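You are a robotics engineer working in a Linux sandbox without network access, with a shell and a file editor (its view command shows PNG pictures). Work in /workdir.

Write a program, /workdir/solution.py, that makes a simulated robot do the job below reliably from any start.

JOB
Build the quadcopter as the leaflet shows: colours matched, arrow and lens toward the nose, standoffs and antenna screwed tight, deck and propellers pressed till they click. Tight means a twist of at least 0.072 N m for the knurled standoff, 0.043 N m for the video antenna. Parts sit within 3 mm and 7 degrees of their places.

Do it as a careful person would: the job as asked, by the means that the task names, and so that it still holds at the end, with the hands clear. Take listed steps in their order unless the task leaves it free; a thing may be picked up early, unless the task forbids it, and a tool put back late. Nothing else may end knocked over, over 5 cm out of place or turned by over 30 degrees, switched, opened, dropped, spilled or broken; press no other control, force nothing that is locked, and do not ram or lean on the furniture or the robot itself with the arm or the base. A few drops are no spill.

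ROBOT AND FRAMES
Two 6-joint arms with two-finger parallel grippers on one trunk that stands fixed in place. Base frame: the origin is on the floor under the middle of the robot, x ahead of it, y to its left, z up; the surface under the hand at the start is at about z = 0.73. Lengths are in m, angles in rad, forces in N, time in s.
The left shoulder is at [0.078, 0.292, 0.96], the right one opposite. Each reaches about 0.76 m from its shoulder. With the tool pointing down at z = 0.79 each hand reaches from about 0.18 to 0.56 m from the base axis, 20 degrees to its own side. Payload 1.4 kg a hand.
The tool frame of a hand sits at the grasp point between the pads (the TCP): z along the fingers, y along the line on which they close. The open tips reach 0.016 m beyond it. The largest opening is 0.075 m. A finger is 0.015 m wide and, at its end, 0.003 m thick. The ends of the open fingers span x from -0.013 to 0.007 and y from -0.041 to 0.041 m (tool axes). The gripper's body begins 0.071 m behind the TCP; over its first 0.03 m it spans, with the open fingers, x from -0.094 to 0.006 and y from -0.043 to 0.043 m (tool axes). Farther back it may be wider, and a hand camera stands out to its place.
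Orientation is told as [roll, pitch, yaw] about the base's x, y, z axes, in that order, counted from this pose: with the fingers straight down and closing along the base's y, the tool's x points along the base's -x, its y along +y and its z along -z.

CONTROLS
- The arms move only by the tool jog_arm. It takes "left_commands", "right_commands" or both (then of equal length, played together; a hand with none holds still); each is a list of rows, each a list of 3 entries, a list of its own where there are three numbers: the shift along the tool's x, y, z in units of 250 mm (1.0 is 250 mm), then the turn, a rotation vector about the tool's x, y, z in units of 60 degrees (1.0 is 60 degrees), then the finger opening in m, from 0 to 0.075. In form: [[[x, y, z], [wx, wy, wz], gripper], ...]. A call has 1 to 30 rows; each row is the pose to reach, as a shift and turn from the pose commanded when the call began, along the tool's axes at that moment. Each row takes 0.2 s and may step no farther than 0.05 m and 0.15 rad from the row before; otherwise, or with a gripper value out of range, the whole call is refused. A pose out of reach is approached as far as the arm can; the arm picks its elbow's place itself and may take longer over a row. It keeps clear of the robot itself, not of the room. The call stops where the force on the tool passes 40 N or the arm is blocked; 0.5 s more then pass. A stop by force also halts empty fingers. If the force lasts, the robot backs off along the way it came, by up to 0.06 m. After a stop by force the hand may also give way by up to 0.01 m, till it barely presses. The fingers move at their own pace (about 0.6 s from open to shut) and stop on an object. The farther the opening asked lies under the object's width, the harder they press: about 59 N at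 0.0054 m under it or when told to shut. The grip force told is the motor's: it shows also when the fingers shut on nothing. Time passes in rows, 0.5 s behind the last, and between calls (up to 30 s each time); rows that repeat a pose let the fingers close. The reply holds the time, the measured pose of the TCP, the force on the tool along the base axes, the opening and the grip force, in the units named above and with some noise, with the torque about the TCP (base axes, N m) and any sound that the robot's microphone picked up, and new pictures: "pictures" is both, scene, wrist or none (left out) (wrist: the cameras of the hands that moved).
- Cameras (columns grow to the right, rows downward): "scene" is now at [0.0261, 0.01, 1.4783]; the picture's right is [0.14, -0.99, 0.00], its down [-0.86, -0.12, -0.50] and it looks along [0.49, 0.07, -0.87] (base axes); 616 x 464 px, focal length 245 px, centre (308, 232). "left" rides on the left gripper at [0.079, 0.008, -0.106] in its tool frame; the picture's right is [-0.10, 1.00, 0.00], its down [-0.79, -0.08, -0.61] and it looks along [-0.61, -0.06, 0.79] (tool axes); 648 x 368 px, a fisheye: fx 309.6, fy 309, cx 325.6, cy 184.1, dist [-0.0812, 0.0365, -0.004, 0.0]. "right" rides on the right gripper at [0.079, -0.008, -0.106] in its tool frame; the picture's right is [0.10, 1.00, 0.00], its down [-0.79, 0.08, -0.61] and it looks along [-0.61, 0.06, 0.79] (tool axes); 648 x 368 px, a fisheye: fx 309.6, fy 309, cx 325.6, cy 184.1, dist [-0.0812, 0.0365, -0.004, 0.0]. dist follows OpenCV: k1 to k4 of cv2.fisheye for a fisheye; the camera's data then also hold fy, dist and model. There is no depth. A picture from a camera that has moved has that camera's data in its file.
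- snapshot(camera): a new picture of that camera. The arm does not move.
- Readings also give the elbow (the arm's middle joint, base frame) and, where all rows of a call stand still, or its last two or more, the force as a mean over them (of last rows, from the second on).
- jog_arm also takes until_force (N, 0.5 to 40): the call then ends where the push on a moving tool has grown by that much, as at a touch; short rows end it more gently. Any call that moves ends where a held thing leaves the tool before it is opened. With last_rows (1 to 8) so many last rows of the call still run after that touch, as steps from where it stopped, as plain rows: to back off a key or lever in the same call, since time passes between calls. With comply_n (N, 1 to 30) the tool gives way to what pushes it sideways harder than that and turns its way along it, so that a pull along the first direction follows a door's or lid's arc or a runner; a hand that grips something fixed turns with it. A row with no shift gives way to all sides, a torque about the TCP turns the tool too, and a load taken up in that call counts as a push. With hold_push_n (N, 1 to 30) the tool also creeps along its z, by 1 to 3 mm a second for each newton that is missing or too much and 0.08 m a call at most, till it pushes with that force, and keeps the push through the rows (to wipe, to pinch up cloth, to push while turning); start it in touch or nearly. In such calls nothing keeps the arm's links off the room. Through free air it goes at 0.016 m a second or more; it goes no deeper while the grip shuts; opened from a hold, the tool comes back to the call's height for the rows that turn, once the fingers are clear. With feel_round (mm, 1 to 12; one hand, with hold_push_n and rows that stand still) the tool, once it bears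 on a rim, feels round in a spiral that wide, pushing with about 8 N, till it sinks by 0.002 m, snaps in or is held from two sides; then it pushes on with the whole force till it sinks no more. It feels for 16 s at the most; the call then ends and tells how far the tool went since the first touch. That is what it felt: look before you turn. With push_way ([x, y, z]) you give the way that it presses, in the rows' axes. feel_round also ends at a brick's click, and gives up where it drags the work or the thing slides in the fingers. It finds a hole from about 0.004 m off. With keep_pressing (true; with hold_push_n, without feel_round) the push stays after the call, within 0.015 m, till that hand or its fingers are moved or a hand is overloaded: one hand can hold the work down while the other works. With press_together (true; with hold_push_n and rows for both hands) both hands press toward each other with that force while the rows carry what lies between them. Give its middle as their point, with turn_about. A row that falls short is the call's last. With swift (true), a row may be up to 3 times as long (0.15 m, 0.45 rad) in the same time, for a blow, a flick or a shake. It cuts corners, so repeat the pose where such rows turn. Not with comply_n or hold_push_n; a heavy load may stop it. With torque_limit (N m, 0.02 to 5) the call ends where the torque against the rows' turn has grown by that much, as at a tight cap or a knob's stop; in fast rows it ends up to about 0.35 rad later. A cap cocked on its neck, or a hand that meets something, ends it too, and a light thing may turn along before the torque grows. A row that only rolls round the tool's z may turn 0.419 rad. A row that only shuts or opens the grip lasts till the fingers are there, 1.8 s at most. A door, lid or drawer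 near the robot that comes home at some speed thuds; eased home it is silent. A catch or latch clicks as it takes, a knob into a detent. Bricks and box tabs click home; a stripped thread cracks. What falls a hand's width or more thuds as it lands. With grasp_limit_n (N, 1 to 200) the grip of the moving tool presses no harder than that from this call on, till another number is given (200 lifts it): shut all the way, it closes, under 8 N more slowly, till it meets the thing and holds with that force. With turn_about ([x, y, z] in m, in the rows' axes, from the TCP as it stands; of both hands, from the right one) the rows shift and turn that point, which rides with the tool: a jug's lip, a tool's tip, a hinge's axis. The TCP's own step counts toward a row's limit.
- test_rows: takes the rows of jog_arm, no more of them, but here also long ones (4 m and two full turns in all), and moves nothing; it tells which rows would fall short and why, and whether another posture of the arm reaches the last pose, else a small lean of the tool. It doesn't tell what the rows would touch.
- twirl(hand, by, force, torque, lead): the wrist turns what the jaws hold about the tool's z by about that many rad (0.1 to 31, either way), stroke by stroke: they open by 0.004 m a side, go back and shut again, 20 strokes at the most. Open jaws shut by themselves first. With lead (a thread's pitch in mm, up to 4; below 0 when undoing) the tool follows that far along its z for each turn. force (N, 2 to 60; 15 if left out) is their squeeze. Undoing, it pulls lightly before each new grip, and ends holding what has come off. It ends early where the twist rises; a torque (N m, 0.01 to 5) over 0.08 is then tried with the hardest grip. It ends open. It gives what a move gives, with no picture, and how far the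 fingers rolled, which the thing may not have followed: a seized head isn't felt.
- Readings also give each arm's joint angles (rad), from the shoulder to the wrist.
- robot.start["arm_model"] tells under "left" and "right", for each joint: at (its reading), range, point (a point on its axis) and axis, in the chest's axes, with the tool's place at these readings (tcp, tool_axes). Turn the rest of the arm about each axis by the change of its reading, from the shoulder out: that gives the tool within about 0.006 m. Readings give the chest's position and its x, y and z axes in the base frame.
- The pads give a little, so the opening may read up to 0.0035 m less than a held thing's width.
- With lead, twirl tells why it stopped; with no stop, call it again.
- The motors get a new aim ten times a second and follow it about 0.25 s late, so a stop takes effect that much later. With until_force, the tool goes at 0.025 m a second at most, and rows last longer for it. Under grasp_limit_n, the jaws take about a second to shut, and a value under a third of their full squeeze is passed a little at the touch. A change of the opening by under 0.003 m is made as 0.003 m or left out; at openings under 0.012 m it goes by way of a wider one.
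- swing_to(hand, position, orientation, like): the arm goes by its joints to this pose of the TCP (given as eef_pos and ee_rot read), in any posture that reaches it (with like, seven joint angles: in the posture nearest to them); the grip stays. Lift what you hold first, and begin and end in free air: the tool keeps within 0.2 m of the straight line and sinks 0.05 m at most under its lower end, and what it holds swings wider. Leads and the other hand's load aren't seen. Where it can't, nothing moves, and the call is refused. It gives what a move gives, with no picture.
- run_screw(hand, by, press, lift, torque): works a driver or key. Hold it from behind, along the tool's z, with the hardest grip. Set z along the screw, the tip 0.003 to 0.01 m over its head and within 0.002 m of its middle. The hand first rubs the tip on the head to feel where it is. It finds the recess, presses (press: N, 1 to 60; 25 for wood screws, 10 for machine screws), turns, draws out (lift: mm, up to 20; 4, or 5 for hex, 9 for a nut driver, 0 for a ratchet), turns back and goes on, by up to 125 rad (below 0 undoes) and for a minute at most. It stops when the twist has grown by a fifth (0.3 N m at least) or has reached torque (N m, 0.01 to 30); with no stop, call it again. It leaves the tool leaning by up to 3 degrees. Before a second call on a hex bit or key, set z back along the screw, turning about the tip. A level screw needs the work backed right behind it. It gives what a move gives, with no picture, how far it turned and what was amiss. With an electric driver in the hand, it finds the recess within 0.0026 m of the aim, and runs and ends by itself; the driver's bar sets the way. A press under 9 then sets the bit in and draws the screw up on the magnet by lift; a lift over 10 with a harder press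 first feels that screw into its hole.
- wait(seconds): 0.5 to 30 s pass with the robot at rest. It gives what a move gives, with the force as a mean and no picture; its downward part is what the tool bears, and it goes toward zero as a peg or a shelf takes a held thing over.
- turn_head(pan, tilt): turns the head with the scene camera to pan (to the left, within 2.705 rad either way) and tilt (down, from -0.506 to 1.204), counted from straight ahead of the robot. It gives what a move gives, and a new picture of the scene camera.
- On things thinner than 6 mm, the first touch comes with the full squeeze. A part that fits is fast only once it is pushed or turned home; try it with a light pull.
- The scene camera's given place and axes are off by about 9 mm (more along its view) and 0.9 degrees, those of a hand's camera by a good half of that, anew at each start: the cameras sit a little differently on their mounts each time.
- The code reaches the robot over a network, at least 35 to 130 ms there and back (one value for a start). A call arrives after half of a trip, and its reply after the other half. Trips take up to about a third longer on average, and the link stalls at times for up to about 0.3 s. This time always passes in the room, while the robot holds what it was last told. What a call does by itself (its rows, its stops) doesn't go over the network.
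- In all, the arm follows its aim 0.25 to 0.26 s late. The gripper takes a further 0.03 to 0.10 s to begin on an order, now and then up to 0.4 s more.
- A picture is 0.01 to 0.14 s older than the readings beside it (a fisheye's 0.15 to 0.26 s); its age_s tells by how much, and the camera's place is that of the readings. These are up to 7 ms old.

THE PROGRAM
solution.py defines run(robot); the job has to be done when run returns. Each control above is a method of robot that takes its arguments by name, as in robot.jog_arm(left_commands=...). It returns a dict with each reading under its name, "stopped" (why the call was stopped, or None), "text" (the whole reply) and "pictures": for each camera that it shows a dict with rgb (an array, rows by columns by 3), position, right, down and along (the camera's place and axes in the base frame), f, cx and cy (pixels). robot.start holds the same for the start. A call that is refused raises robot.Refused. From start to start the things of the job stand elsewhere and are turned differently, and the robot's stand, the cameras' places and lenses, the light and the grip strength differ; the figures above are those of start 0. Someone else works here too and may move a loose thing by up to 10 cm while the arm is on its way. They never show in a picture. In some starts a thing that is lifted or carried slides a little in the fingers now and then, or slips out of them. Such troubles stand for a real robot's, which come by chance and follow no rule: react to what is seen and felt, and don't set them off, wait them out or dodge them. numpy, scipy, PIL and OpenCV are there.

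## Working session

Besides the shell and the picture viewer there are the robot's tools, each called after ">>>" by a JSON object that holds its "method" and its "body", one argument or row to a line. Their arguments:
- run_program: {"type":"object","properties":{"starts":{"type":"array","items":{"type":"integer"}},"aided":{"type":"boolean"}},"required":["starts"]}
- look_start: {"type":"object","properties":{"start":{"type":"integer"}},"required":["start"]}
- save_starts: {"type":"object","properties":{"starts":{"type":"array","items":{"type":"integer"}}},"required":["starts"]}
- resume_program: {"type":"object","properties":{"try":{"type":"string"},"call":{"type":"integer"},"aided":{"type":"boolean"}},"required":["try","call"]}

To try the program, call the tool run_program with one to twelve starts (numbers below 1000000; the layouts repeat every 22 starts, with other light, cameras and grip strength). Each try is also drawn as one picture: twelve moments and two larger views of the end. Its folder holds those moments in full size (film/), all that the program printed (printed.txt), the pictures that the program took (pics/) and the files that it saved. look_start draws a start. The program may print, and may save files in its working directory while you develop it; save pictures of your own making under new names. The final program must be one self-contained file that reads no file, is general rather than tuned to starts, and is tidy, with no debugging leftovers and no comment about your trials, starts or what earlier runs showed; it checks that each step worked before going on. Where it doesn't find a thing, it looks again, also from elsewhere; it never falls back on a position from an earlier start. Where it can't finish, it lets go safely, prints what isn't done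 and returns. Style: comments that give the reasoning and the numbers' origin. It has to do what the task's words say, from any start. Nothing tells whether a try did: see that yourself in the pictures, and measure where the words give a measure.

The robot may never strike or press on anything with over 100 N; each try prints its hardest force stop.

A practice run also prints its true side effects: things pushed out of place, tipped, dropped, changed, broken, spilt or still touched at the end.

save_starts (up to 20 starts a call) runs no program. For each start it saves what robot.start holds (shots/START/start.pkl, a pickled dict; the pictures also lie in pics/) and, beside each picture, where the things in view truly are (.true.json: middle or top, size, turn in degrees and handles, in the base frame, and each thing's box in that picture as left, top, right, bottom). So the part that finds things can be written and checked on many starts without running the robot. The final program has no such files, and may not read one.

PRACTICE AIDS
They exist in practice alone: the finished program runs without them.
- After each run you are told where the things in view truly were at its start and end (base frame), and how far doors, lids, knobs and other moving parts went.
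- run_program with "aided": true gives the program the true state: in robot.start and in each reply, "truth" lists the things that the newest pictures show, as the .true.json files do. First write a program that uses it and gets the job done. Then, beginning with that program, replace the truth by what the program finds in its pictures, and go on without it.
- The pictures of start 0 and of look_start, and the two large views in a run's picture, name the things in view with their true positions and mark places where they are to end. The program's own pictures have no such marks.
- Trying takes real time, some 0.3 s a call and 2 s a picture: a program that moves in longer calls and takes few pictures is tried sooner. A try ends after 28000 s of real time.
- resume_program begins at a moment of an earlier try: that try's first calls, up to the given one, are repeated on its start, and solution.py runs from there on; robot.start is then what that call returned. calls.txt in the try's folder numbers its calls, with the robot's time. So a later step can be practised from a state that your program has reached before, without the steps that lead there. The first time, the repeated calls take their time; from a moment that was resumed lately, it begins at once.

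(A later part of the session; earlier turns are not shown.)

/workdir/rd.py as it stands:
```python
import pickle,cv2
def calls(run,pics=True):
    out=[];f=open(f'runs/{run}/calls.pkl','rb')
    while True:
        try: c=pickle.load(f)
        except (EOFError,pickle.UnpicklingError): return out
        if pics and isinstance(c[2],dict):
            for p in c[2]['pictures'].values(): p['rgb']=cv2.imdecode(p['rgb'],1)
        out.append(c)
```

```bash
cd /workdir && cat src/l_drive.py src/m_handle.py src/n_build.py devtail.py mk mock.py boot.py lb.py
```

```text
# ---------------------------------------------------------------------------
# Moving and looking.
# ---------------------------------------------------------------------------

# The survey's views for either hand: the camera's x and its y to the hand's own side (m), the hand's
# turn to that side and its lean forward (degrees). They keep the hands within 0.39 m of the middle,
# as a wall may stand at the table's edge.
SURVEY = [(0.28, 0.14, 0, 3), (0.15, 0.14, 0, 0), (0.15, 0.32, 0, 0), (0.28, 0.32, 0, 3), (0.44, 0.33, -80, 0),
          (0.38, 0.24, 0, 12), (0.44, 0.17, 80, 0), (0.29, 0.18, 70, 0)]
SURVEY_HEIGHT = 1.06


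def straight(A, B, pace):
    """Poses from just after A to B."""
    step = step_between(A, B)
    n = int(max(norm(step[:3]) / pace, norm(step[3:]) / (4 * pace))) + 1
    return np.array([moved(A, step * (k + 1) / n) for k in range(n)])


class Trouble(Exception):
    """A step didn't go as planned; the caller looks again and tries anew."""


class Driver:
    def __init__(self, robot):
        self.robot = robot
        self.world = World([Arm(name, robot.start) for name in ("left", "right")])
        self.hands = self.world.hands

    def note(self, reply):
        for hand in self.hands:
            hand.arm.read(reply)
        self.present()
        return reply

    def present(self):
        """Sets the belief's hands where they are now, after work on older pictures."""
        for hand in self.hands:
            hand.stand(hand.arm.q, hand.arm.gap)

    def play(self, aims, hold=0, **options):
        """Sends each hand through its aims. The reply tells whether that was cut short."""
        aims = {hand.arm: hand.arm.fill(some) for hand, some in aims.items()}
        n = max(map(len, aims.values())) + hold
        for k in range(0, n, 30):
            part = {arm: (rows + rows[-1:] * n)[k:min(k + 30, n)] for arm, rows in aims.items()}
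            commands = {arm.name + "_commands": arm.rows(rows, arm.opening) for arm, rows in part.items()}
            reply = self.note(self.robot.jog_arm(**commands, **options))
            reply["short"] = bool(reply["stopped"]) or "out of reach" in reply["text"]
            for arm, rows in part.items():
                arm.aim = arm.q.copy() if reply["short"] else rows[-1]
                arm.astray |= reply["short"]
            if reply["short"]:
                break
        return reply

    def move(self, paths, hold=1, free=True, **options):
        """Takes each hand along its path of joint angles; free: through free air."""
        trails = {hand: np.array([hand.arm.q, *path]) for hand, path in paths.items()}
        reply = self.play({hand: hand.arm.aims_along(path) for hand, path in paths.items()}, hold, **options)
        if reply["short"] and free:
            raise Trouble(reply["stopped"] or "a pose was out of reach")
        if max(norm(trail[-1] - trail[-5:][0]) for trail in trails.values()) > 0.15:
            self.settle()
        for hand, trail in trails.items():
            if free:
                hand.arm.learn(trail[-1] - trail[-3:][0])
        return reply

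    def settle(self):
        """The arms creep on for up to a second after a long move."""
        for _ in range(4):
            before = [hand.arm.q for hand in self.hands]
            self.note(self.robot.wait(seconds=0.5))
            if max(np.abs(hand.arm.q - q).max() for hand, q in zip(self.hands, before)) < 0.003:
                return

    def glide(self, hand, T, pace=0.015, **options):
        """Straight to T, at so many metres a row."""
        path = hand.joints_for(straight(hand.pose, T, pace))
        if not np.isfinite(strain(hand, path[-1], -0.1)):
            raise Trouble("a pose is out of reach")
        return self.move({hand: path}, **options)

    def route(self, hand, goal):
        """Joint angles up, across and down to the goal: as low and direct as the things in the way allow."""
        held, other = hand.held, self.world.other(hand)
        ground, others = self.world.ground(held), other.arm.balls(other.q)
        points = SKIN[:, :3] + np.outer(SKIN[:, 3], (0, max(hand.gap, hand.arm.opening) / 2, 0))
        if held:
            points = np.vstack([points, apply(held.local, held.shape.points[held.shape.rank < 200 / len(held.shape.rank)])])
        haven, low, routes = hand.arm.base + (0.28, 0.1 * hand.arm.side, 0), min(hand.pose[2, 3], goal[2, 3]), []
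        for rise in (0, 0.03, 0.06, 0.1, 0.15):
            for pull in (0, 0.07, 0.18):
                legs = []
                for T in (hand.pose, goal):
                    up = raised(T, max(low + rise - T[2, 3], 0))
                    inward = (haven - up[:3, 3]) * (1, 1, 0)
                    pulled = shifted(up, unit(inward) * min(pull, norm(inward)))
                    legs.append(hand.joints_for(np.concatenate([T[None], straight(T, up, 0.03), straight(up, pulled, 0.04)])))
                a, b = legs[0][-1], legs[1][-1]
                across = hand.pose_at(np.linspace(a, b, int(max(np.abs(b - a).max() / 0.13, norm(b[:3] - a[:3]) / 0.11)) + 2))
                across = hand.joints_for(raised(across, np.maximum(low + rise - across[:, 2, 3], 0)))
                path = np.vstack([legs[0][1:], across, legs[1][::-1]])
                poses, balls = hand.pose_at(path), hand.arm.balls(path)
                skin = points @ poses[:, :3, :3].transpose(0, 2, 1) + poses[:, None, :3, 3] - 0.012 * UP
                trouble = (np.minimum(CRAMPED[ground.passes(skin, np.ones(len(points)))], 30) + 30 * ground.bars(balls)
                           + 60 * np.isinf(strain(hand, path, -0.02)) + 60 * (between_arms(balls, others) < 0))
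                routes.append((trouble.sum() + 0.1 * len(path) + 10 * rise, path))
        return min(routes, key=lambda route: route[0])[1]

    def travel(self, hand, goal):
        self.move({hand: self.route(hand, goal)})

    def park(self, hand):
        if norm(hand.q - hand.arm.parked) > 0.1:
            self.travel(hand, hand.pose_at(hand.arm.parked))

    def set_fingers(self, hand, opening):
        hand.arm.opening = min(opening, WIDEST)
        return self.play({hand: [hand.arm.aim]})

    def shoot(self, hand):
        picture = Picture(hand, self.robot.snapshot(camera=hand.name)["pictures"][hand.name])
        picture.beside = self.world.other(hand).pieces()
        return picture

    def look(self, hand):
        self.present()
        picture = self.shoot(hand).develop()
        self.world.observe_fingers(picture)
        return picture

    def survey(self, views):
        pictures = []
        for x, y, turn, lean in views:
            paths = {}
            for hand in self.hands:
                side = -hand.arm.side
                R = rot_z(side * turn * DEG) @ rot_y(-lean * DEG) @ DOWN
                paths[hand] = [hand.arm.inverse(pose(R, (x, side * y, SURVEY_HEIGHT) - R @ hand.camera.local[:3, 3]))]
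            self.move(paths)
            pictures += [self.shoot(hand) for hand in self.hands]
        return pictures


# ---------------------------------------------------------------------------
# Picking things up and setting them down.
# ---------------------------------------------------------------------------

NUDGED = spread(4, 0, 0, 3)  # how far a touch may push a thing on the table


class Handler(Driver):
    def sight(self, thing, picture):
        """Whether the thing is on the table about where it is believed to be."""
        world = self.world
        if world.observe(thing, picture, NUDGED).quality <= GOOD and world.observe(thing, picture, 12 * NUDGED).quality <= GOOD:
            return False
        if thing.kind == "standoff":
            world.tell_apart(thing, spread(2, 0.3, 0.5, 4), [picture])
        return True

    def check_hold(self, hand, picture):
        """Makes sure that the thing is still in the fingers, and finds out whether it has slid."""
        thing, R = hand.held, twice(hand.pose[:3, :3])
        slid = R @ np.diag(np.array([2.5 * MM, 0.2 * MM, 2.5 * MM, 0.5 * DEG, 5 * DEG, 0.5 * DEG]) ** 2) @ R.T
        if hand.gap < hand.width - 0.006 or self.world.observe(thing, picture, slid).quality <= GOOD:
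            raise Trouble("the " + thing.kind + " isn't in the fingers as it was")

    def pick(self, thing, weigh):
        """Picks the thing up as weigh(planner) plans it, and returns that plan."""
        for _ in range(4):
            plan, planned = weigh(Planner(self.world, thing)), thing.pose
            if not np.isfinite(plan.cost):
                raise Trouble("no grip fits the " + thing.kind)
            hand = plan.hand
            self.park(self.world.other(hand))
            hand.arm.opening = min(plan.width + 2 * SPARE, WIDEST)
            self.travel(hand, raised(thing.pose @ plan.grip, HOVER))
            picture = self.look(hand)
            if not self.sight(thing, picture):
                thing.found = False
                raise Trouble("the " + thing.kind + " isn't where it was")
            change = step_between(planned @ plan.grip, thing.pose @ plan.grip)
            if norm(change[:3]) < 0.005 and norm(change[3:]) < 8 * DEG:
                break
        T = thing.pose @ plan.grip
        # What is too flat to be held above the table is held with the fingertips on it.
        flat = apply(T, SKIN[:, :3])[:, 2].min() < TABLE + 0.0013
        self.glide(hand, raised(T, 0.008))
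        self.glide(hand, raised(T, -0.0015 * flat), 0.005, free=not flat)
        self.set_fingers(hand, 0)
        if not plan.width - 0.006 < hand.gap < plan.width + 0.003:
            self.set_fingers(hand, plan.width + 2 * SPARE)
            self.glide(hand, raised(hand.pose, HOVER))
            raise Trouble("the fingers missed the " + thing.kind)
        # The pads have centred the thing and squared it.
        thing.attach(hand)
        planned = inv(plan.grip)
        contact = apply(plan.grip, PAD_MIDDLE)
        at = apply(thing.local, contact) * (1, 0, 1)
        R = swing(thing.local[:3, :3] @ planned[1, :3], np.array([0, 1.0, 0])) @ thing.local[:3, :3]
        thing.local = pose(R, at - R @ contact)
        thing.loosen(spread(0.8, 0.3, 1, 1.5))
        hand.held, hand.width = thing, plan.width
        self.glide(hand, raised(hand.pose, HOVER), 0.012)
        return plan

    def let_go(self, hand, onto=None):
        """Opens the fingers a little and lifts them off."""
        thing, hand.held = hand.held, None
        thing.attach(onto)
        self.set_fingers(hand, hand.width + 2 * RELEASE + 0.001)
        self.glide(hand, raised(hand.pose, HOVER), 0.012)

    def set_down(self, hand, goal):
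        thing = hand.held
        self.travel(hand, raised(goal, HOVER) @ inv(thing.local))
        self.check_hold(hand, self.look(hand))
        self.glide(hand, raised(goal, 0.006) @ inv(thing.local))
        self.glide(hand, raised(goal, -0.001) @ inv(thing.local), 0.004, free=False)
        self.let_go(hand)
        thing.loosen(spread(1, 1.5, 2, 2))
        self.world.lay(thing)
        if not self.sight(thing, self.look(hand)):
            thing.found = False
            raise Trouble("the " + thing.kind + " didn't stay where it was put")

    def put_aside(self, thing):
        plan = self.pick(thing, Planner.aside)
        self.set_down(plan.hand, plan.goal)

    def fetch(self, thing, targets, extra=0, upright=False):
        """Takes the thing in a grip that suits one of the targets, setting it down on the way as needed."""
        for _ in range(5):
            plan = self.pick(thing, lambda planner: planner.onto(targets(), extra, upright))
            if plan.number is not None:
                return plan
            self.set_down(plan.hand, plan.goal)
        raise Trouble("no grip takes the " + thing.kind + " to its place")


# ---------------------------------------------------------------------------
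# Building, in the leaflet's order.
# ---------------------------------------------------------------------------

STEPS = (["red arm"] * 2 + ["blue arm"] * 2 + ["clamp plate"] + ["standoff"] * 4
         + ["power board", "flight controller", "receiver", "nose camera", "antenna", "deck", "battery"]
         + ["red propeller"] * 2 + ["blue propeller"] * 2)
SCREWED = ("standoff", "antenna")
PRESSED = ("deck", "red propeller", "blue propeller")


class Builder(Handler):
    def set_up(self):
        world = self.world
        world.take_stock(self.survey(SURVEY))
        self.present()

    def make_room(self):
        world = self.world
        loose = [thing for thing in world.known(world.frame) if thing.kind not in FIXED and not thing.built]
        for thing, room in zip(loose, list(rooms(world, world.site[None], loose))):
            if room[0] < 0.011:
                self.put_aside(thing)

    def place_frame(self):
        world = self.world
        sites, costs = choose_sites(world)
        plan = Planner(world, world.frame).onto(sites[1:], costs[1:])
        world.site = sites[0] if costs[0] <= costs.min() + 1 else sites[1 + (np.argmin(costs[1:]) if plan.number is None else plan.number)]
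        self.make_room()
        if norm(step_between(world.frame.pose, world.site)) > 0.01:
            self.set_down(self.fetch(world.frame, lambda: world.site[None]).hand, world.site)
        world.site = world.frame.pose

    def seats(self, kind):
        """The free places for that kind: what bears each, and the pose on that."""
        bearer, places, _ = SEATS[kind]
        taken = [thing.middle for thing in self.world.all(kind) if thing.built]
        return [(body, place @ pose(R)) for body in self.world.all(bearer) for place in places for R in spins(kind)
                if all(norm(apply(body.pose @ place, SHAPES[kind].middle) - at) > 0.02 for at in taken)]

    def inspect(self, hand, bearer):
        picture = self.look(hand)
        if hand.held:
            self.check_hold(hand, picture)
        if not self.sight(self.world.frame, picture):
            raise Trouble("the frame isn't where it was")
        if bearer is not self.world.frame:
            self.world.observe(bearer, picture)
        return picture

    def aim_at(self, hand, T, tolerance=0.0005):
        """Moves till the held thing is at T; the arm rarely lands closer than 0.6 mm at once."""
        for _ in range(5):
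            miss = step_between(hand.held.pose, T)
            if norm(miss[:2]) < tolerance and abs(miss[2]) < 0.0012 and norm(miss[3:]) < 0.8 * DEG:
                return
            self.glide(hand, T @ inv(hand.held.local), 0.008)

    def insert(self, hand, bearer, place, sink=None):
        thing, lead = hand.held, SEATS[hand.held.kind][2] * MM
        sink = lead if sink is None else sink

        def over(height):
            return raised(bearer.pose @ place, height)

        self.travel(hand, over(lead + 0.025) @ inv(thing.local))
        self.inspect(hand, bearer)
        for _ in range(4):
            self.glide(hand, over(lead + 0.003) @ inv(thing.local), 0.008)
            self.inspect(hand, bearer)
            self.aim_at(hand, over(lead + 0.002))
            self.glide(hand, over(lead - min(sink, 0.004)) @ inv(thing.local), 0.002, free=False)
            self.inspect(hand, bearer)
            self.glide(hand, over(lead - sink - 0.002) @ inv(thing.local), 0.004, free=False)
            self.inspect(hand, bearer)
            if thing.pose[2, 3] - over(lead - sink)[2, 3] < 0.002:
                return True
        return False

    def install(self, kind):
        world, seats = self.world, self.seats(kind)
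        thing = min((thing for thing in world.all(kind) if thing.found and not thing.built), key=lambda thing: norm(thing.middle - world.frame.middle))
        plan = self.fetch(thing, lambda: np.array([body.pose @ place for body, place in seats]), 0, kind in SCREWED)
        hand, (bearer, place) = plan.hand, seats[plan.number]
        self.finish(hand, thing, bearer, place)

    def finish(self, hand, thing, bearer, place):
        self.insert(hand, bearer, place)
        self.let_go(hand, bearer)
        thing.built = True
        thing.put(bearer, bearer.pose @ place, spread(0.5, 0.5, 0.7, 1.5))
        self.world.observe(thing, self.inspect(hand, bearer))


import pickle, time, traceback
KEEP=('local','errors','found','quality','built','white','q','gap','width')
def state(W):
    B=W.belief.bodies;ix=lambda b:None if b is None else B.index(b)
    return (W.belief.P.astype(np.float32),[{**{k:v for k,v in vars(b).items() if k in KEEP},'_p':ix(getattr(b,'parent',None)),'_h':ix(getattr(b,'held',None))} for b in B],W.table,W.site,
            [{k:v for k,v in vars(h.arm).items()} for h in W.hands])
def set_state(W,st):
    B=W.belief.bodies;W.belief.P=st[0].astype(float);W.table,W.site=st[2:4]
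    for b,v in zip(B,st[1]):
        v=dict(v);p=v.pop('_p');h=v.pop('_h',None);vars(b).update(v)
        if hasattr(b,'parent'): b.parent=None if p is None else B[p]
        if hasattr(b,'held'): b.held=None if h is None else B[h]
    for h,a in zip(W.hands,st[4] if len(st)>4 else []): vars(h.arm).update(a)
    for h in W.hands: h.correct(0)
class Recorder:
    def __init__(s, robot, n=0):
        s.robot=robot; s.start=robot.start; s.Refused=robot.Refused; s.n=n; s.clock=0
        s.f=open('calls.pkl','wb'); s.put('start',{},robot.start)
    def put(s,name,kw,r):
        if isinstance(r,dict):
            s.clock=r.get('clock',s.clock)
            r=dict(r); r['pictures']={c:{**p,'rgb':cv2.imencode('.png',p['rgb'])[1]} for c,p in r.get('pictures',{}).items()}
        pickle.dump((name,kw,r,time.time(),time.process_time(),s.n),s.f); s.f.flush()
    def __getattr__(s,name):
        def call(**kw):
            s.n+=1
            try: r=getattr(s.robot,name)(**kw)
            except s.Refused as e: s.put(name,kw,str(e)); raise
            s.put(name,kw,r); return r
        return call
def fmt(v,k=1,d=1): return '['+' '.join('%.*f'%(d,x) for x in np.ravel(v)/k)+']'
def fstep(d): return fmt(d[:3],MM)+fmt(d[3:],DEG)
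class Dev(Builder):
    def __init__(s,robot,resume=None):
        s.lf=open('log.txt','w');s.sf=open('states.pkl','wb')
        super().__init__(Recorder(robot,resume[0] if resume else 0))
        if resume: set_state(s.world,resume[2]);s.note(robot.start)
        fit=s.world.fit
        def logged(body,picture,*a):
            T=inv(picture.hand.pose)@body.pose;f=fit(body,picture,*a);picture.recall()
            if s.loud: s.say('    fit',getattr(body,'kind','fingers'),'q%.2f n%d'%(f.quality,f.count),'SHIFT'*bool(f.shifted),fstep(step_between(T,inv(picture.hand.pose)@body.pose)))
            return f
        s.world.fit=logged;s.loud=bool(resume)
    def say(s,*a): print(s.robot.n,'%.0f'%s.robot.clock,*a,file=s.lf,flush=True)
    def keep(s,label): pickle.dump((s.robot.n,label,state(s.world)),s.sf);s.sf.flush()
    def note(s,reply):
        if reply.get('stopped'): s.say('  STOP',reply['stopped'][:150])
        for line in reply['text'].split('\n') if 'text' in reply else []:
            if 'sound' in line or 'heard' in line or 'click' in line: s.say('  SOUND',line[:150])
        return super().note(reply)
    def look(s,hand):
        s.present();s.keep('look '+hand.name);s.say('  look',hand.name,'gap %.1f'%(hand.gap/MM),'F',fmt(hand.arm.force));return super().look(hand)
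    def set_up(s):
        super().set_up();s.loud=True;s.say('found',', '.join('%s %.2f'%(t.kind,t.quality) for t in s.world.things if t.quality<.62))
    def pick(s,thing,weigh):
        s.keep('pick '+thing.kind)
        def w(p):
            plan=weigh(p)
            if plan.hand: s.say(' plan',thing.kind,fmt(thing.middle,MM,0),plan.hand.name,'lean %.0f cost %.1f'%(np.degrees(np.arccos(-(thing.pose@plan.grip)[2,2])),plan.cost),'to',plan.number,fmt(plan.goal[:3,3],MM,0),'pad',fmt(apply(plan.grip,PAD_MIDDLE),MM))
            return plan
        plan=super().pick(thing,w);s.say(' picked, gap %.1f of %.1f'%(plan.hand.gap/MM,plan.width/MM));s.keep('picked '+thing.kind);return plan
    def inspect(s,hand,bearer):
        p=super().inspect(hand,bearer)
        if hand.held:
            k=hand.held.kind;c=[(b.pose@pl) for b,pl in s.seats(k)]
            if c:
                T=min(c,key=lambda T:norm(step_between(T,hand.held.pose)*[1,1,0,.05,.05,.05]));s.say('   off seat',fstep(step_between(T,hand.held.pose)))
        return p
    def step(s,label,f,*a):
        s.keep('step '+label);s.say('STEP',label)
        try: f(*a);return True
        except Trouble as e:
            s.say('TROUBLE',e);print(label,e)
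            for h in s.hands:
                if h.held: s.let_go(h)
def resume_state(run,n):
    f=open('/workdir/runs/%s/states.pkl'%run,'rb');out=None
    while True:
        try: c=pickle.load(f)
        except EOFError: return out
        if c[0]==n: out=c
#!/bin/bash
cd /workdir; cat src/*.py devtail.py ${1:-ex.py} > solution.py; python3 -m py_compile solution.py
# kinematic mock: perfect knowledge, no pictures; checks planning on surveyed layouts
exec(open('boot.py').read())
class Fake:
    class Refused(Exception): pass
    def __init__(s):
        s.start=pickle.load(open('shots/0/start.pkl','rb'));s.arms={n:Arm(n,s.start) for n in('left','right')};s.t=0;s.calls=0;s.pics=0
        for a in s.arms.values(): a.gap=.075
    def reply(s):
        r={'stopped':None,'text':'','pictures':{},'clock':s.t}
        for n,a in s.arms.items():
            r.update({n+'_joint angles':np.insert(a.q,2,0),n+'_eef_pos':a.forward(a.q)[:3,3],n+'_finger_gap':a.gap,n+'_finger_force':0,n+'_ft_force':[0,0,0],n+'_wrist_torque':[0,0,0]})
        return r
    def wait(s,seconds): s.t+=seconds;s.calls+=1;return s.reply()
    def jog_arm(s,**kw):
        s.calls+=1
        for n,a in s.arms.items():
            rows=kw.get(n+'_commands')
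            if not rows: continue
            T0=a.forward(a.aim);last=T0
            for p,w,g in rows:
                T=T0@pose(rot_of(np.array(w)*60*DEG),np.array(p)*.25);d=step_between(last,T);assert norm(d[:3])<.05 and norm(d[3:])<.15;last=T
                a.aim=a.inverse(T);a.q=np.clip(a.q,a.aim-TRAIL,a.aim+TRAIL)
                assert (a.q>JOINT_LOW).all() and (a.q<JOINT_HIGH).all(),a.q
                s.check(n,a)
            a.gap=g if g>0 else s.width-.001;s.t+=.2*len(rows)+.5
        return s.reply()
    def check(s,n,a):
        h=s.B.hands[n=='right'];T=h.pose_at(a.q);key=(h.held,tuple(np.round(t.pose[:2,3],3).tobytes() for t in s.B.world.known(h.held)))
        if getattr(s,'key',None)!=key: s.key=key;s.ground=s.B.world.ground(h.held)
        P=apply(T,SKIN[:,:3]+np.outer(SKIN[:,3],(0,max(a.gap,h.arm.opening,.005)/2+.001,0)));c=s.ground.cells(P);d=(s.ground.top[c]*1e-4+TABLE-P[:,2])
        if d.max()>.004: s.hits.append((round(d.max()*1000),P[d.argmax()].round(2).tolist()))
class Mock(Builder):
    def look(s,hand): s.robot.pics+=1;s.present()
    def sight(s,*a): return True
    def check_hold(s,*a): pass
    def pick(s,thing,weigh):
        def w(p):
            plan=weigh(p);s.robot.width=plan.width
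            if plan.hand: s.log.append('%s%.0f/%.0f%s'%(plan.hand.name[0],np.degrees(np.arccos(-(thing.pose@plan.grip)[2,2])),plan.cost,'' if plan.number is not None else '>'))
            return plan
        return super().pick(thing,w)
if __name__=='__main__':
  World.observe=lambda *a:None
  for st in map(int,sys.argv[1:]):
    R=Fake();B=R.B=Mock(R);set_state(B.world,pickle.load(open(f'v/w{st}.pkl','rb')));B.present();W=B.world;t0=time.time();out=[]
    for k,T,lean in truth(st):
        t=next((t for t in W.all(k) if not t.found),None)
        if t and len(W.all(k))==1: t.put(None,T,STILL);t.found=True
    for step in ['frame']+STEPS:
        B.log=[];R.hits=[]
        try:
            if step=='frame': B.place_frame();B.log.append('site %s %.0f'%(W.site[:2,3],yaw_of(W.site)/DEG))
            elif any(t.found and not t.built for t in W.all(step)): B.install(step)
        except Trouble as e:
            B.log.append('TROUBLE '+str(e))
            for h in B.hands:
                if h.held: B.let_go(h)
        out.append(step.split()[-1][:5]+':'+' '.join(B.log)+(' HIT%s'%(max(R.hits),) if R.hits else ''))
    print(st,'cpu',round(time.time()-t0),'robot',round(R.t),R.calls,R.pics,' | '.join(out),flush=True)
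exec(open('dev.py').read())
S9=[44,45,46,47,48,49,57,58,59,60,61,62]
def load(s,run='009',n=16):
    C=calls(f'{run}_start{s}');W=World([Arm(n,C[0][2]) for n in('left','right')]);pics=[]
    for name,kw,r,*_ in C[1:]:
        if name=='snapshot':
            h=W.hands[kw['camera']=='right'];p=Picture(h,r['pictures'][h.name]);p.beside=W.hands[kw['camera']!='right'].pieces();pics.append(p)
            if len(pics)==n: break
        else:
            for h in W.hands: h.arm.read(r);h.stand(h.arm.q,h.arm.gap)
    return W,pics
KEEP=('local','errors','found','quality','built','white','q','gap')
def state(W):
    B=W.belief.bodies
    return W.belief.P.copy(),[{**{k:v for k,v in vars(b).items() if k in KEEP},'_p':B.index(b.parent) if getattr(b,'parent',None) is not None else None} for b in B],W.table,W.site
def set_state(W,st):
    B=W.belief.bodies;W.belief.P=st[0].astype(float);W.table,W.site=st[2:4]
    for b,v in zip(B,st[1]):
        v=dict(v);p=v.pop('_p');vars(b).update(v)
        if hasattr(b,'parent'): b.parent=None if p is None else B[p]
    for h in W.hands: h.correct(0)
def reload(s,pics=True):
    if pics: W,pics=load(s)
    else:
        r=pickle.load(open('shots/0/start.pkl','rb'));W=World([Arm(n,r) for n in('left','right')]);pics=[]
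    set_state(W,pickle.load(open(f'v/w{s}.pkl','rb')))
    for p in pics: p.recall();p.develop()
    return W,pics
def rays_at(lens,uv):
    flat=(uv-lens.centre)/lens.f;a=np.linspace(0,1.5,200);off=np.interp(np.linalg.norm(flat,axis=-1),lens.bent(a),a)[...,None]
    return np.concatenate([unit(flat)*np.sin(off),np.cos(off)],axis=-1)
def pixels(p,pieces,others):
    m=p.covered(pieces);v,u=np.nonzero(cv2.dilate(m,np.ones((5,5),np.uint8)));r=rays_at(p.lens,np.c_[u,v].astype(float))@p.camera[:3,:3].T
    d,pa,n=cast(pieces,p.eye,r);d2=cast(others,p.eye,r)[0];pa=np.where(d<d2,pa,0)
    lab=np.zeros(m.shape,np.uint8);lab[v,u]=pa;k=np.ones((3,3),np.uint8)
    ok=(cv2.erode(lab,k)==cv2.dilate(lab,k))[v,u]&(pa>0)&p.lens.shows(np.c_[u,v])
    return np.c_[pa,n[:,2],p.level[v,u],p.hue[v,u]][ok]
def compare(W,s,least=.66):
    T=truth(s);out=[]
    for t in W.things:
        c=[x for x in T if x[0]==t.kind]
        if not t.found: out.append(t.kind+' MISSING');continue
        txt='%s %.2f'%(t.kind[:3]+t.kind.split()[-1][:1],t.quality)
        if c:
            x=min(c,key=lambda x:norm(apply(x[1],t.shape.middle)-t.middle));d=norm(apply(x[1],t.shape.middle)-t.middle)/MM;n=SYMMETRY.get(t.kind,1)
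            a=wrap((yaw_of(t.pose)-yaw_of(x[1]))*n)/n/DEG
            if d>18 or abs(a)>6: txt+=' OFF %.0f/%.0f'%(d,a)
        if t.quality<least or 'OFF' in txt: out.append(txt)
    return ', '.join(out)
def show(W,t,p,size=220,**kw):
    p.recall();e=Outline(p,t.pieces(),p.hand.pieces()+[x for o in W.known(t) for x in o.pieces()]);return overlay(p,e.uv if len(e) else p.project(t.middle[None]),size=size,**kw)
# helpers for looking at logged runs
exec(open('boot.py').read())
exec(open('devtail.py').read().split('class Recorder')[0])
class Log:
    def __init__(s,run):
        s.run=run=glob.glob('runs/%s*'%run.replace('_','_start'))[0][5:];s.C={(c[5] if len(c)>5 else i):c for i,c in enumerate(calls(run,False))};s.S=[]
        f=open(f'runs/{run}/states.pkl','rb')
        while True:
            try: s.S.append(pickle.load(f))
            except (EOFError,pickle.UnpicklingError): break
        s.W=World([Arm(n,s.C[min(s.C)][2]) for n in('left','right')])
    def at(s,n):
        c=[x for x in s.S if x[0]<=n][-1];set_state(s.W,c[2]);return s.W
    def look(s,n,fingers=True):
        "state at look n and its picture"
        c=[x for x in s.S if x[0]<=n and x[1].startswith('look')][-1];W=s.W;set_state(W,c[2]);h=W.hands[c[1]=='look right']
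        d=dict(s.C[c[0]+1][2]['pictures'][h.name]);d['rgb']=cv2.imdecode(d['rgb'],1);p=Picture(h,d);p.beside=W.other(h).pieces();p.develop()
        if fingers: W.observe_fingers(p)
        return W,h,p
    def looks(s): return [x[0] for x in s.S if x[1].startswith('look')]
def full(p,W=None,things=(),sc=2,text=''):
    im=cv2.resize((255*(p.rgb[:,:,::-1]/255.)**.7).astype(np.uint8),None,fx=sc,fy=sc,interpolation=cv2.INTER_CUBIC)
    for t in things:
        e=Outline(p,t.pieces(),p.hand.pieces()+[x for o in W.known(t) for x in o.pieces()])
        for q in (e.uv+.5)*sc-.5: cv2.circle(im,(int(round(q[0]*16)),int(round(q[1]*16))),14,(0,255,0),-1,cv2.LINE_AA,4)
    im=np.ascontiguousarray(im[::-1,::-1]);cv2.putText(im,text,(3,14),0,.5,(0,255,255),1);return im
def ortho(p,T,half,z=0,size=400,grid=5,axes=(0,1),centre=(0,0)):
    u,v=np.meshgrid(np.linspace(-half,half,size)+centre[0],np.linspace(half,-half,size)+centre[1]);P=np.full((size,size,3),z,float);P[...,axes[0]]=u;P[...,axes[1]]=v
    im=sample(p.rgb,p.project(apply(T,P*MM)),cv2.INTER_CUBIC)[...,::-1];im=(255*(im/max(1.,np.percentile(im,99))).clip(0,1)**.8).astype(np.uint8)
    for a in np.arange(-200,200,grid):
        for b in np.arange(-200,200,grid):
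            x,y=(a-centre[0]+half)/(2*half)*(size-1),(half-b+centre[1])/(2*half)*(size-1)
            if 0<=x<size and 0<=y<size: cv2.circle(im,(int(round(x)),int(round(y))),1 if a or b else 3,(0,0,255) if a%10==0 and b%10==0 else (255,255,0),-1)
    return im
```

```bash
cd /workdir && ls v | head -80; ls runs/010_start58 runs/010_start58/film; cat dev.py; cat runs/010_start58/log.txt | head -120
```

```text
a.png
arm.pkl
b.png
battery.pkl
cam.pkl
cam0.pkl
cam1.pkl
deck.pkl
fc.pkl
fing.pkl
frame.pkl
frame2.pkl
green.pkl
left.png
o1.txt
o2.txt
obs.pkl
plate.pkl
prof
prop.pkl
px0.pkl
px1.pkl
right.png
rx.pkl
sc0.png
sc12.png
sc16.png
sc4.png
sc8.png
w0.pkl
w44.pkl
w45.pkl
w46.pkl
w47.pkl
w48.pkl
w49.pkl
w5.pkl
w57.pkl
w58.pkl
w59.pkl
w60.pkl
w61.pkl
w62.pkl
runs/010_start58:
calls.pkl
calls.txt
film
film.png
log.txt
pics
printed.txt
solution.py
states.pkl

runs/010_start58/film:
00_0s.png
01_17s.png
02_61s.png
03_81s.png
04_98s.png
05_117s.png
06_136s.png
07_165s.png
08_184s.png
09_222s.png
10_250s.png
11_291s.png
import glob,json,time,pickle,sys
SRC=sorted(glob.glob('/workdir/src/*.py'))
for _f in SRC: exec(compile(open(_f).read(),_f,'exec'))
from rd import calls
np.set_printoptions(precision=2,suppress=True,linewidth=190)
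SC=np.repeat([MM,DEG],3)
NAMES={'quadcopter frame':'frame','red motor arm':'red arm','blue motor arm':'blue arm','arm clamp plate':'clamp plate','green power board':'power board','radio receiver':'receiver','small flight battery':'battery','knurled standoff':'standoff'}
def truth(s):
    seen={}
    for c in ('scene','left','right'):
        for t in json.load(open(f'shots/{s%22}/pics/000_{c}.true.json'))['things']: seen[(t['name'],tuple(t['centre']))]=t
    out=[]
    for t in seen.values():
        k=NAMES.get(t['name'],t['name']);R=rot_z(t['yaw']*DEG)
        if k.endswith(' arm'): R=R@rot_y(-t['tilt']*DEG)
        if k=='standoff': R=None
        if R is not None: out.append((k,pose(R,t['centre'])@pose(None,-SHAPES[k].middle),t['tilt'] not in(0,8)))
    return out
def mont(ims,cols,name='v/a.png',size=None):
    if size: ims=[cv2.resize(np.ascontiguousarray(i),(size,size),interpolation=cv2.INTER_AREA) for i in ims]
    ims=list(ims)
    while len(ims)%cols: ims.append(np.zeros_like(ims[0]))
    cv2.imwrite(name,np.vstack([np.hstack(ims[k:k+cols]) for k in range(0,len(ims),cols)]))
def overlay(pic,uv,text='',sc=4,size=260,half=None):
    c=((uv.min(0)+uv.max(0))/2).astype(int);h=min(290,half or int((uv.max(0)-uv.min(0)).max()/2+10))
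    im=np.pad(pic.rgb[:,:,::-1],((300,300),(300,300),(0,0)))[c[1]-h+300:c[1]+h+300,c[0]-h+300:c[0]+h+300];sc=size*2/(2*h)
    im=cv2.resize((255*(im/255.)**.7).astype(np.uint8),(size*2,size*2),interpolation=cv2.INTER_CUBIC)
    for p in (uv-c+h+.5)*sc-.5: cv2.circle(im,(int(round(p[0]*16)),int(round(p[1]*16))),26,(0,255,0),-1,cv2.LINE_AA,4)
    im=np.ascontiguousarray(cv2.resize(im,(size,size),interpolation=cv2.INTER_AREA)[::-1,::-1]);cv2.putText(im,text,(3,14),0,.45,(0,255,255),1);return im
33 28 found 
33 28 STEP frame
33 28  plan red arm [340 94 748] left lean 8 cost 5.9 to None [278 81 714] pad [59.6 0.0 20.6]
36 70   look left gap 23.2 F [-0.3 0.9 0.0]
37 70     fit fingers q0.82 n197  [0.0 0.0 0.0][0.0 -0.0 -0.0]
37 70     fit red arm q0.74 n261  [1.3 -0.3 -1.1][-0.1 0.5 0.1]
42 77  picked, gap 15.1 of 15.9
44 82   look left gap 15.1 F [1.2 -0.8 -1.1]
45 82     fit fingers q0.73 n176  [0.0 0.0 0.0][0.0 -0.0 0.0]
45 82     fit red arm q0.80 n258  [1.2 0.4 -0.1][-0.1 0.4 -0.3]
51 89   look left gap 20.0 F [0.1 0.3 -0.7]
52 89     fit fingers q0.69 n215  [0.0 0.0 0.0][0.0 -0.0 0.0]
52 89     fit red arm q0.62 n264  [-0.0 -1.3 -0.4][0.0 0.6 0.3]
52 89  plan standoff [366 -67 736] right lean 0 cost 5.4 to None [347 -179 736] pad [-3.3 -3.3 16.7]
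57 106   look right gap 18.6 F [-1.3 -0.7 0.5]
58 106     fit fingers q0.74 n204  [0.0 0.0 0.0][-0.0 -0.0 0.0]
58 106     fit standoff q0.65 n62  [1.5 -0.9 -0.5][0.0 -0.1 0.5]
58 106     fit standoff q0.66 n62  [0.2 -0.1 -0.3][0.0 -0.1 0.4]
58 106     fit standoff q0.60 n68  [-5.6 -0.1 -0.5][0.0 -0.1 0.1]
63 112  picked, gap 10.5 of 12.0
64 116   look right gap 10.5 F [-2.1 -0.8 0.3]
65 116     fit fingers q0.73 n171  [0.0 0.0 0.0][0.0 0.0 0.0]
65 116     fit standoff q0.62 n59  [-0.9 -0.1 -0.9][0.2 -0.3 -0.2]
71 124   look right gap 16.5 F [0.1 -0.4 -1.3]
72 124     fit fingers q0.75 n209  [0.0 0.0 0.0][-0.0 0.0 0.0]
72 124     fit standoff q0.65 n62  [0.3 -1.5 -0.5][0.0 -0.2 -0.3]
72 124     fit standoff q0.66 n62  [0.1 -0.0 -0.2][0.0 -0.2 0.1]
72 124     fit standoff q0.62 n68  [-5.8 -0.1 -0.3][-0.0 -0.3 -0.3]
72 124  plan clamp plate [288 -83 743] left lean 0 cost 6.3 to None [424 154 730] pad [0.0 0.0 7.4]
76 137   look left gap 64.8 F [0.1 0.2 0.6]
77 137     fit fingers q0.93 n179  [0.0 0.0 0.0][-0.0 -0.0 0.0]
77 137     fit clamp plate q0.77 n307  [-0.4 -0.4 -0.6][0.2 -0.1 0.2]
81 143  picked, gap 56.7 of 58.0
83 149   look left gap 56.7 F [-0.1 -0.3 0.4]
84 149     fit fingers q0.81 n162  [0.0 0.0 0.0][0.0 0.0 0.0]
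84 149     fit clamp plate q0.62 n388  [-0.7 -0.0 -0.0][-0.6 -0.5 -0.3]
89 156   look left gap 61.8 F [-0.3 -0.3 -0.8]
90 156     fit fingers q0.89 n179  [0.0 0.0 0.0][-0.0 -0.0 -0.0]
90 156     fit clamp plate q0.85 n302  [0.5 -0.1 -0.1][0.1 -0.1 0.3]
90 156  plan frame [501 32 745] left lean 15 cost 2.4 to 0 [310 -20 730] pad [0.0 0.0 17.3]
92 163   look left gap 70.7 F [-1.7 1.3 0.2]
93 163     fit fingers q0.90 n179  [0.0 0.0 0.0][-0.0 -0.0 -0.0]
93 163     fit frame q0.79 n829  [-0.5 -1.9 -0.3][0.1 -0.0 0.1]
98 170  picked, gap 62.9 of 64.0
100 176   look left gap 62.9 F [-0.8 1.2 -0.6]
101 176     fit fingers q0.88 n159  [0.0 0.0 0.0][0.0 0.0 -0.0]
101 176     fit frame q0.72 n1075  [0.1 0.1 -0.5][-0.2 0.3 0.1]
107 184   look left gap 68.0 F [0.0 0.1 -0.9]
108 184     fit fingers q0.93 n179  [0.0 0.0 0.0][0.0 0.0 0.0]
108 184     fit frame q0.75 n839  [-0.9 0.7 -0.3][0.1 0.1 -0.3]
108 184 STEP red arm
108 184  plan red arm [312 144 748] right lean 8 cost 3.1 to 0 [311 -21 730] pad [62.8 0.0 20.6]
112 198   look right gap 22.7 F [-1.5 -3.0 0.1]
113 198     fit fingers q0.78 n192  [0.0 0.0 0.0][0.0 -0.0 0.0]
113 198     fit red arm q0.67 n297  [-0.1 2.8 -1.4][-0.3 0.0 -0.1]
118 204  picked, gap 15.1 of 15.9
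120 212   look right gap 15.1 F [-0.3 0.0 0.1]
121 212     fit fingers q0.68 n216  [0.0 0.0 0.0][-0.0 0.0 0.0]
121 212     fit red arm q0.70 n214  [0.6 -0.0 -0.9][-0.7 0.1 -0.1]
121 212     fit frame q0.79 n524  [-1.5 -0.3 -0.6][-0.2 -0.1 -0.0]
121 212    off seat [0.4 1.6 41.5][0.2 -0.4 -0.0]
122 214   look right gap 15.1 F [-0.1 -0.1 0.3]
123 214     fit fingers q0.65 n207  [0.0 0.0 0.0][0.0 -0.0 0.0]
123 214     fit red arm q0.72 n200  [0.2 -0.0 -0.5][0.1 0.2 0.0]
123 214     fit frame q0.80 n590  [0.1 0.2 -0.3][-0.1 0.0 0.0]
123 214    off seat [0.1 2.0 19.9][0.2 0.3 -0.1]
128 220   look right gap 15.1 F [-0.2 -0.5 0.4]
129 220     fit fingers q0.63 n208  [0.0 0.0 0.0][-0.0 -0.0 0.0]
129 220     fit red arm q0.67 n196  [0.1 0.0 -0.3][0.0 0.1 0.0]
129 220     fit frame q0.79 n620 SHIFT [1.4 -0.5 -0.2][-0.1 0.0 0.5]
129 220    off seat [-0.9 0.0 12.1][0.0 0.4 0.5]
130 222   look right gap 15.1 F [-0.1 -0.5 2.9]
131 222     fit fingers q0.57 n209  [0.0 0.0 0.0][-0.0 -0.0 -0.0]
131 222     fit red arm q0.65 n191  [-0.0 0.0 0.1][0.1 -0.0 0.0]
131 222     fit frame q0.80 n675  [-0.0 0.0 -0.0][-0.0 -0.0 0.0]
131 222    off seat [-0.3 -0.4 1.5][-0.2 0.1 0.1]
134 226   look right gap 20.0 F [-0.1 -0.1 -0.9]
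135 226     fit fingers q0.68 n199  [0.0 0.0 0.0][0.0 0.0 0.0]
135 226     fit frame q0.75 n755  [-1.0 0.1 -0.3][-0.0 -0.1 0.2]
135 226     fit red arm q0.66 n229  [-0.3 -0.4 -0.1][-0.4 0.1 -0.0]
135 226 STEP red arm
135 226  plan red arm [337 328 748] left lean 0 cost 3.1 to 0 [310 -21 730] pad [62.8 0.0 20.6]
138 236   look left gap 22.4 F [0.6 0.2 0.2]
139 236     fit fingers q0.74 n199  [0.0 0.0 0.0][-0.0 -0.0 -0.0]
139 236     fit red arm q0.86 n254  [-0.4 0.2 -0.8][-0.1 0.3 0.1]
144 243  picked, gap 14.9 of 15.9
146 248   look left gap 14.9 F [-1.0 1.4 -0.5]
147 248     fit fingers q0.67 n234  [0.0 0.0 0.0][-0.0 -0.0 -0.0]
147 248     fit red arm q0.77 n220  [0.5 -0.1 -0.6][0.1 0.4 0.1]
147 248     fit frame q0.67 n553  [-0.8 -0.8 -0.3][0.2 -0.2 0.2]
147 248    off seat [-2.4 2.5 41.5][0.6 0.6 -0.0]
148 250   look left gap 14.9 F [-0.3 0.5 0.8]
149 250     fit fingers q0.66 n230  [0.0 0.0 0.0][-0.0 -0.0 0.0]
149 250     fit red arm q0.78 n209  [0.1 0.0 -0.1][-0.1 0.0 0.0]
149 250     fit frame q0.70 n486  [-0.2 -0.5 -0.2][0.0 -0.1 0.1]
149 250    off seat [0.1 0.9 19.3][0.3 -0.0 -0.0]
151 253   look left gap 14.9 F [0.9 -0.6 0.6]
152 253     fit fingers q0.63 n228  [0.0 0.0 0.0][-0.0 0.0 0.0]
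152 253     fit red arm q0.79 n216  [0.0 -0.0 -0.1][-0.1 0.0 0.0]
152 253     fit frame q0.72 n453  [0.0 -0.4 0.2][-0.0 -0.1 0.0]
152 253    off seat [-0.1 0.1 11.9][0.2 0.1 -0.1]
153 255   look left gap 14.9 F [-0.9 0.9 4.4]
154 255     fit fingers q0.68 n229  [0.0 0.0 0.0][0.0 0.0 0.0]
154 255     fit red arm q0.73 n203  [-0.0 -0.0 -0.1][0.0 -0.0 0.0]
154 255     fit frame q0.72 n417  [-0.0 0.3 0.4][0.0 0.0 -0.0]
154 255    off seat [-0.0 0.4 1.6][0.1 0.0 -0.0]
157 259   look left gap 20.0 F [-0.2 -0.1 -1.2]
158 259     fit fingers q0.66 n211  [0.0 0.0 0.0][-0.0 0.0 -0.0]
158 259     fit frame q0.62 n878  [-0.6 1.2 -0.6][-0.2 -0.3 -0.1]
158 259     fit red arm q0.61 n195  [0.8 -0.5 0.6][-0.2 -2.2 0.7]
158 259 STEP blue arm
158 259  plan blue arm [569 163 748] left lean 15 cost 3.9 to 0 [310 -21 730] pad [65.9 0.0 20.6]
161 267   look left gap 23.0 F [3.1 -1.1 0.3]
162 267     fit fingers q0.76 n197  [0.0 0.0 0.0][-0.0 -0.0 -0.0]
162 267     fit blue arm q0.79 n194  [-3.0 -0.6 -0.8][0.2 0.0 -0.2]
168 275  picked, gap 14.9 of 15.9
171 286   look left gap 14.9 F [1.6 -0.7 -0.8]
172 286     fit fingers q0.77 n233  [0.0 0.0 0.0][0.0 0.0 0.0]
172 286     fit blue arm q0.71 n333  [-0.5 0.2 0.4][-0.9 0.2 0.5]
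172 286     fit frame q0.48 n875  [0.0 0.0 0.0][0.0 0.0 0.0]
```

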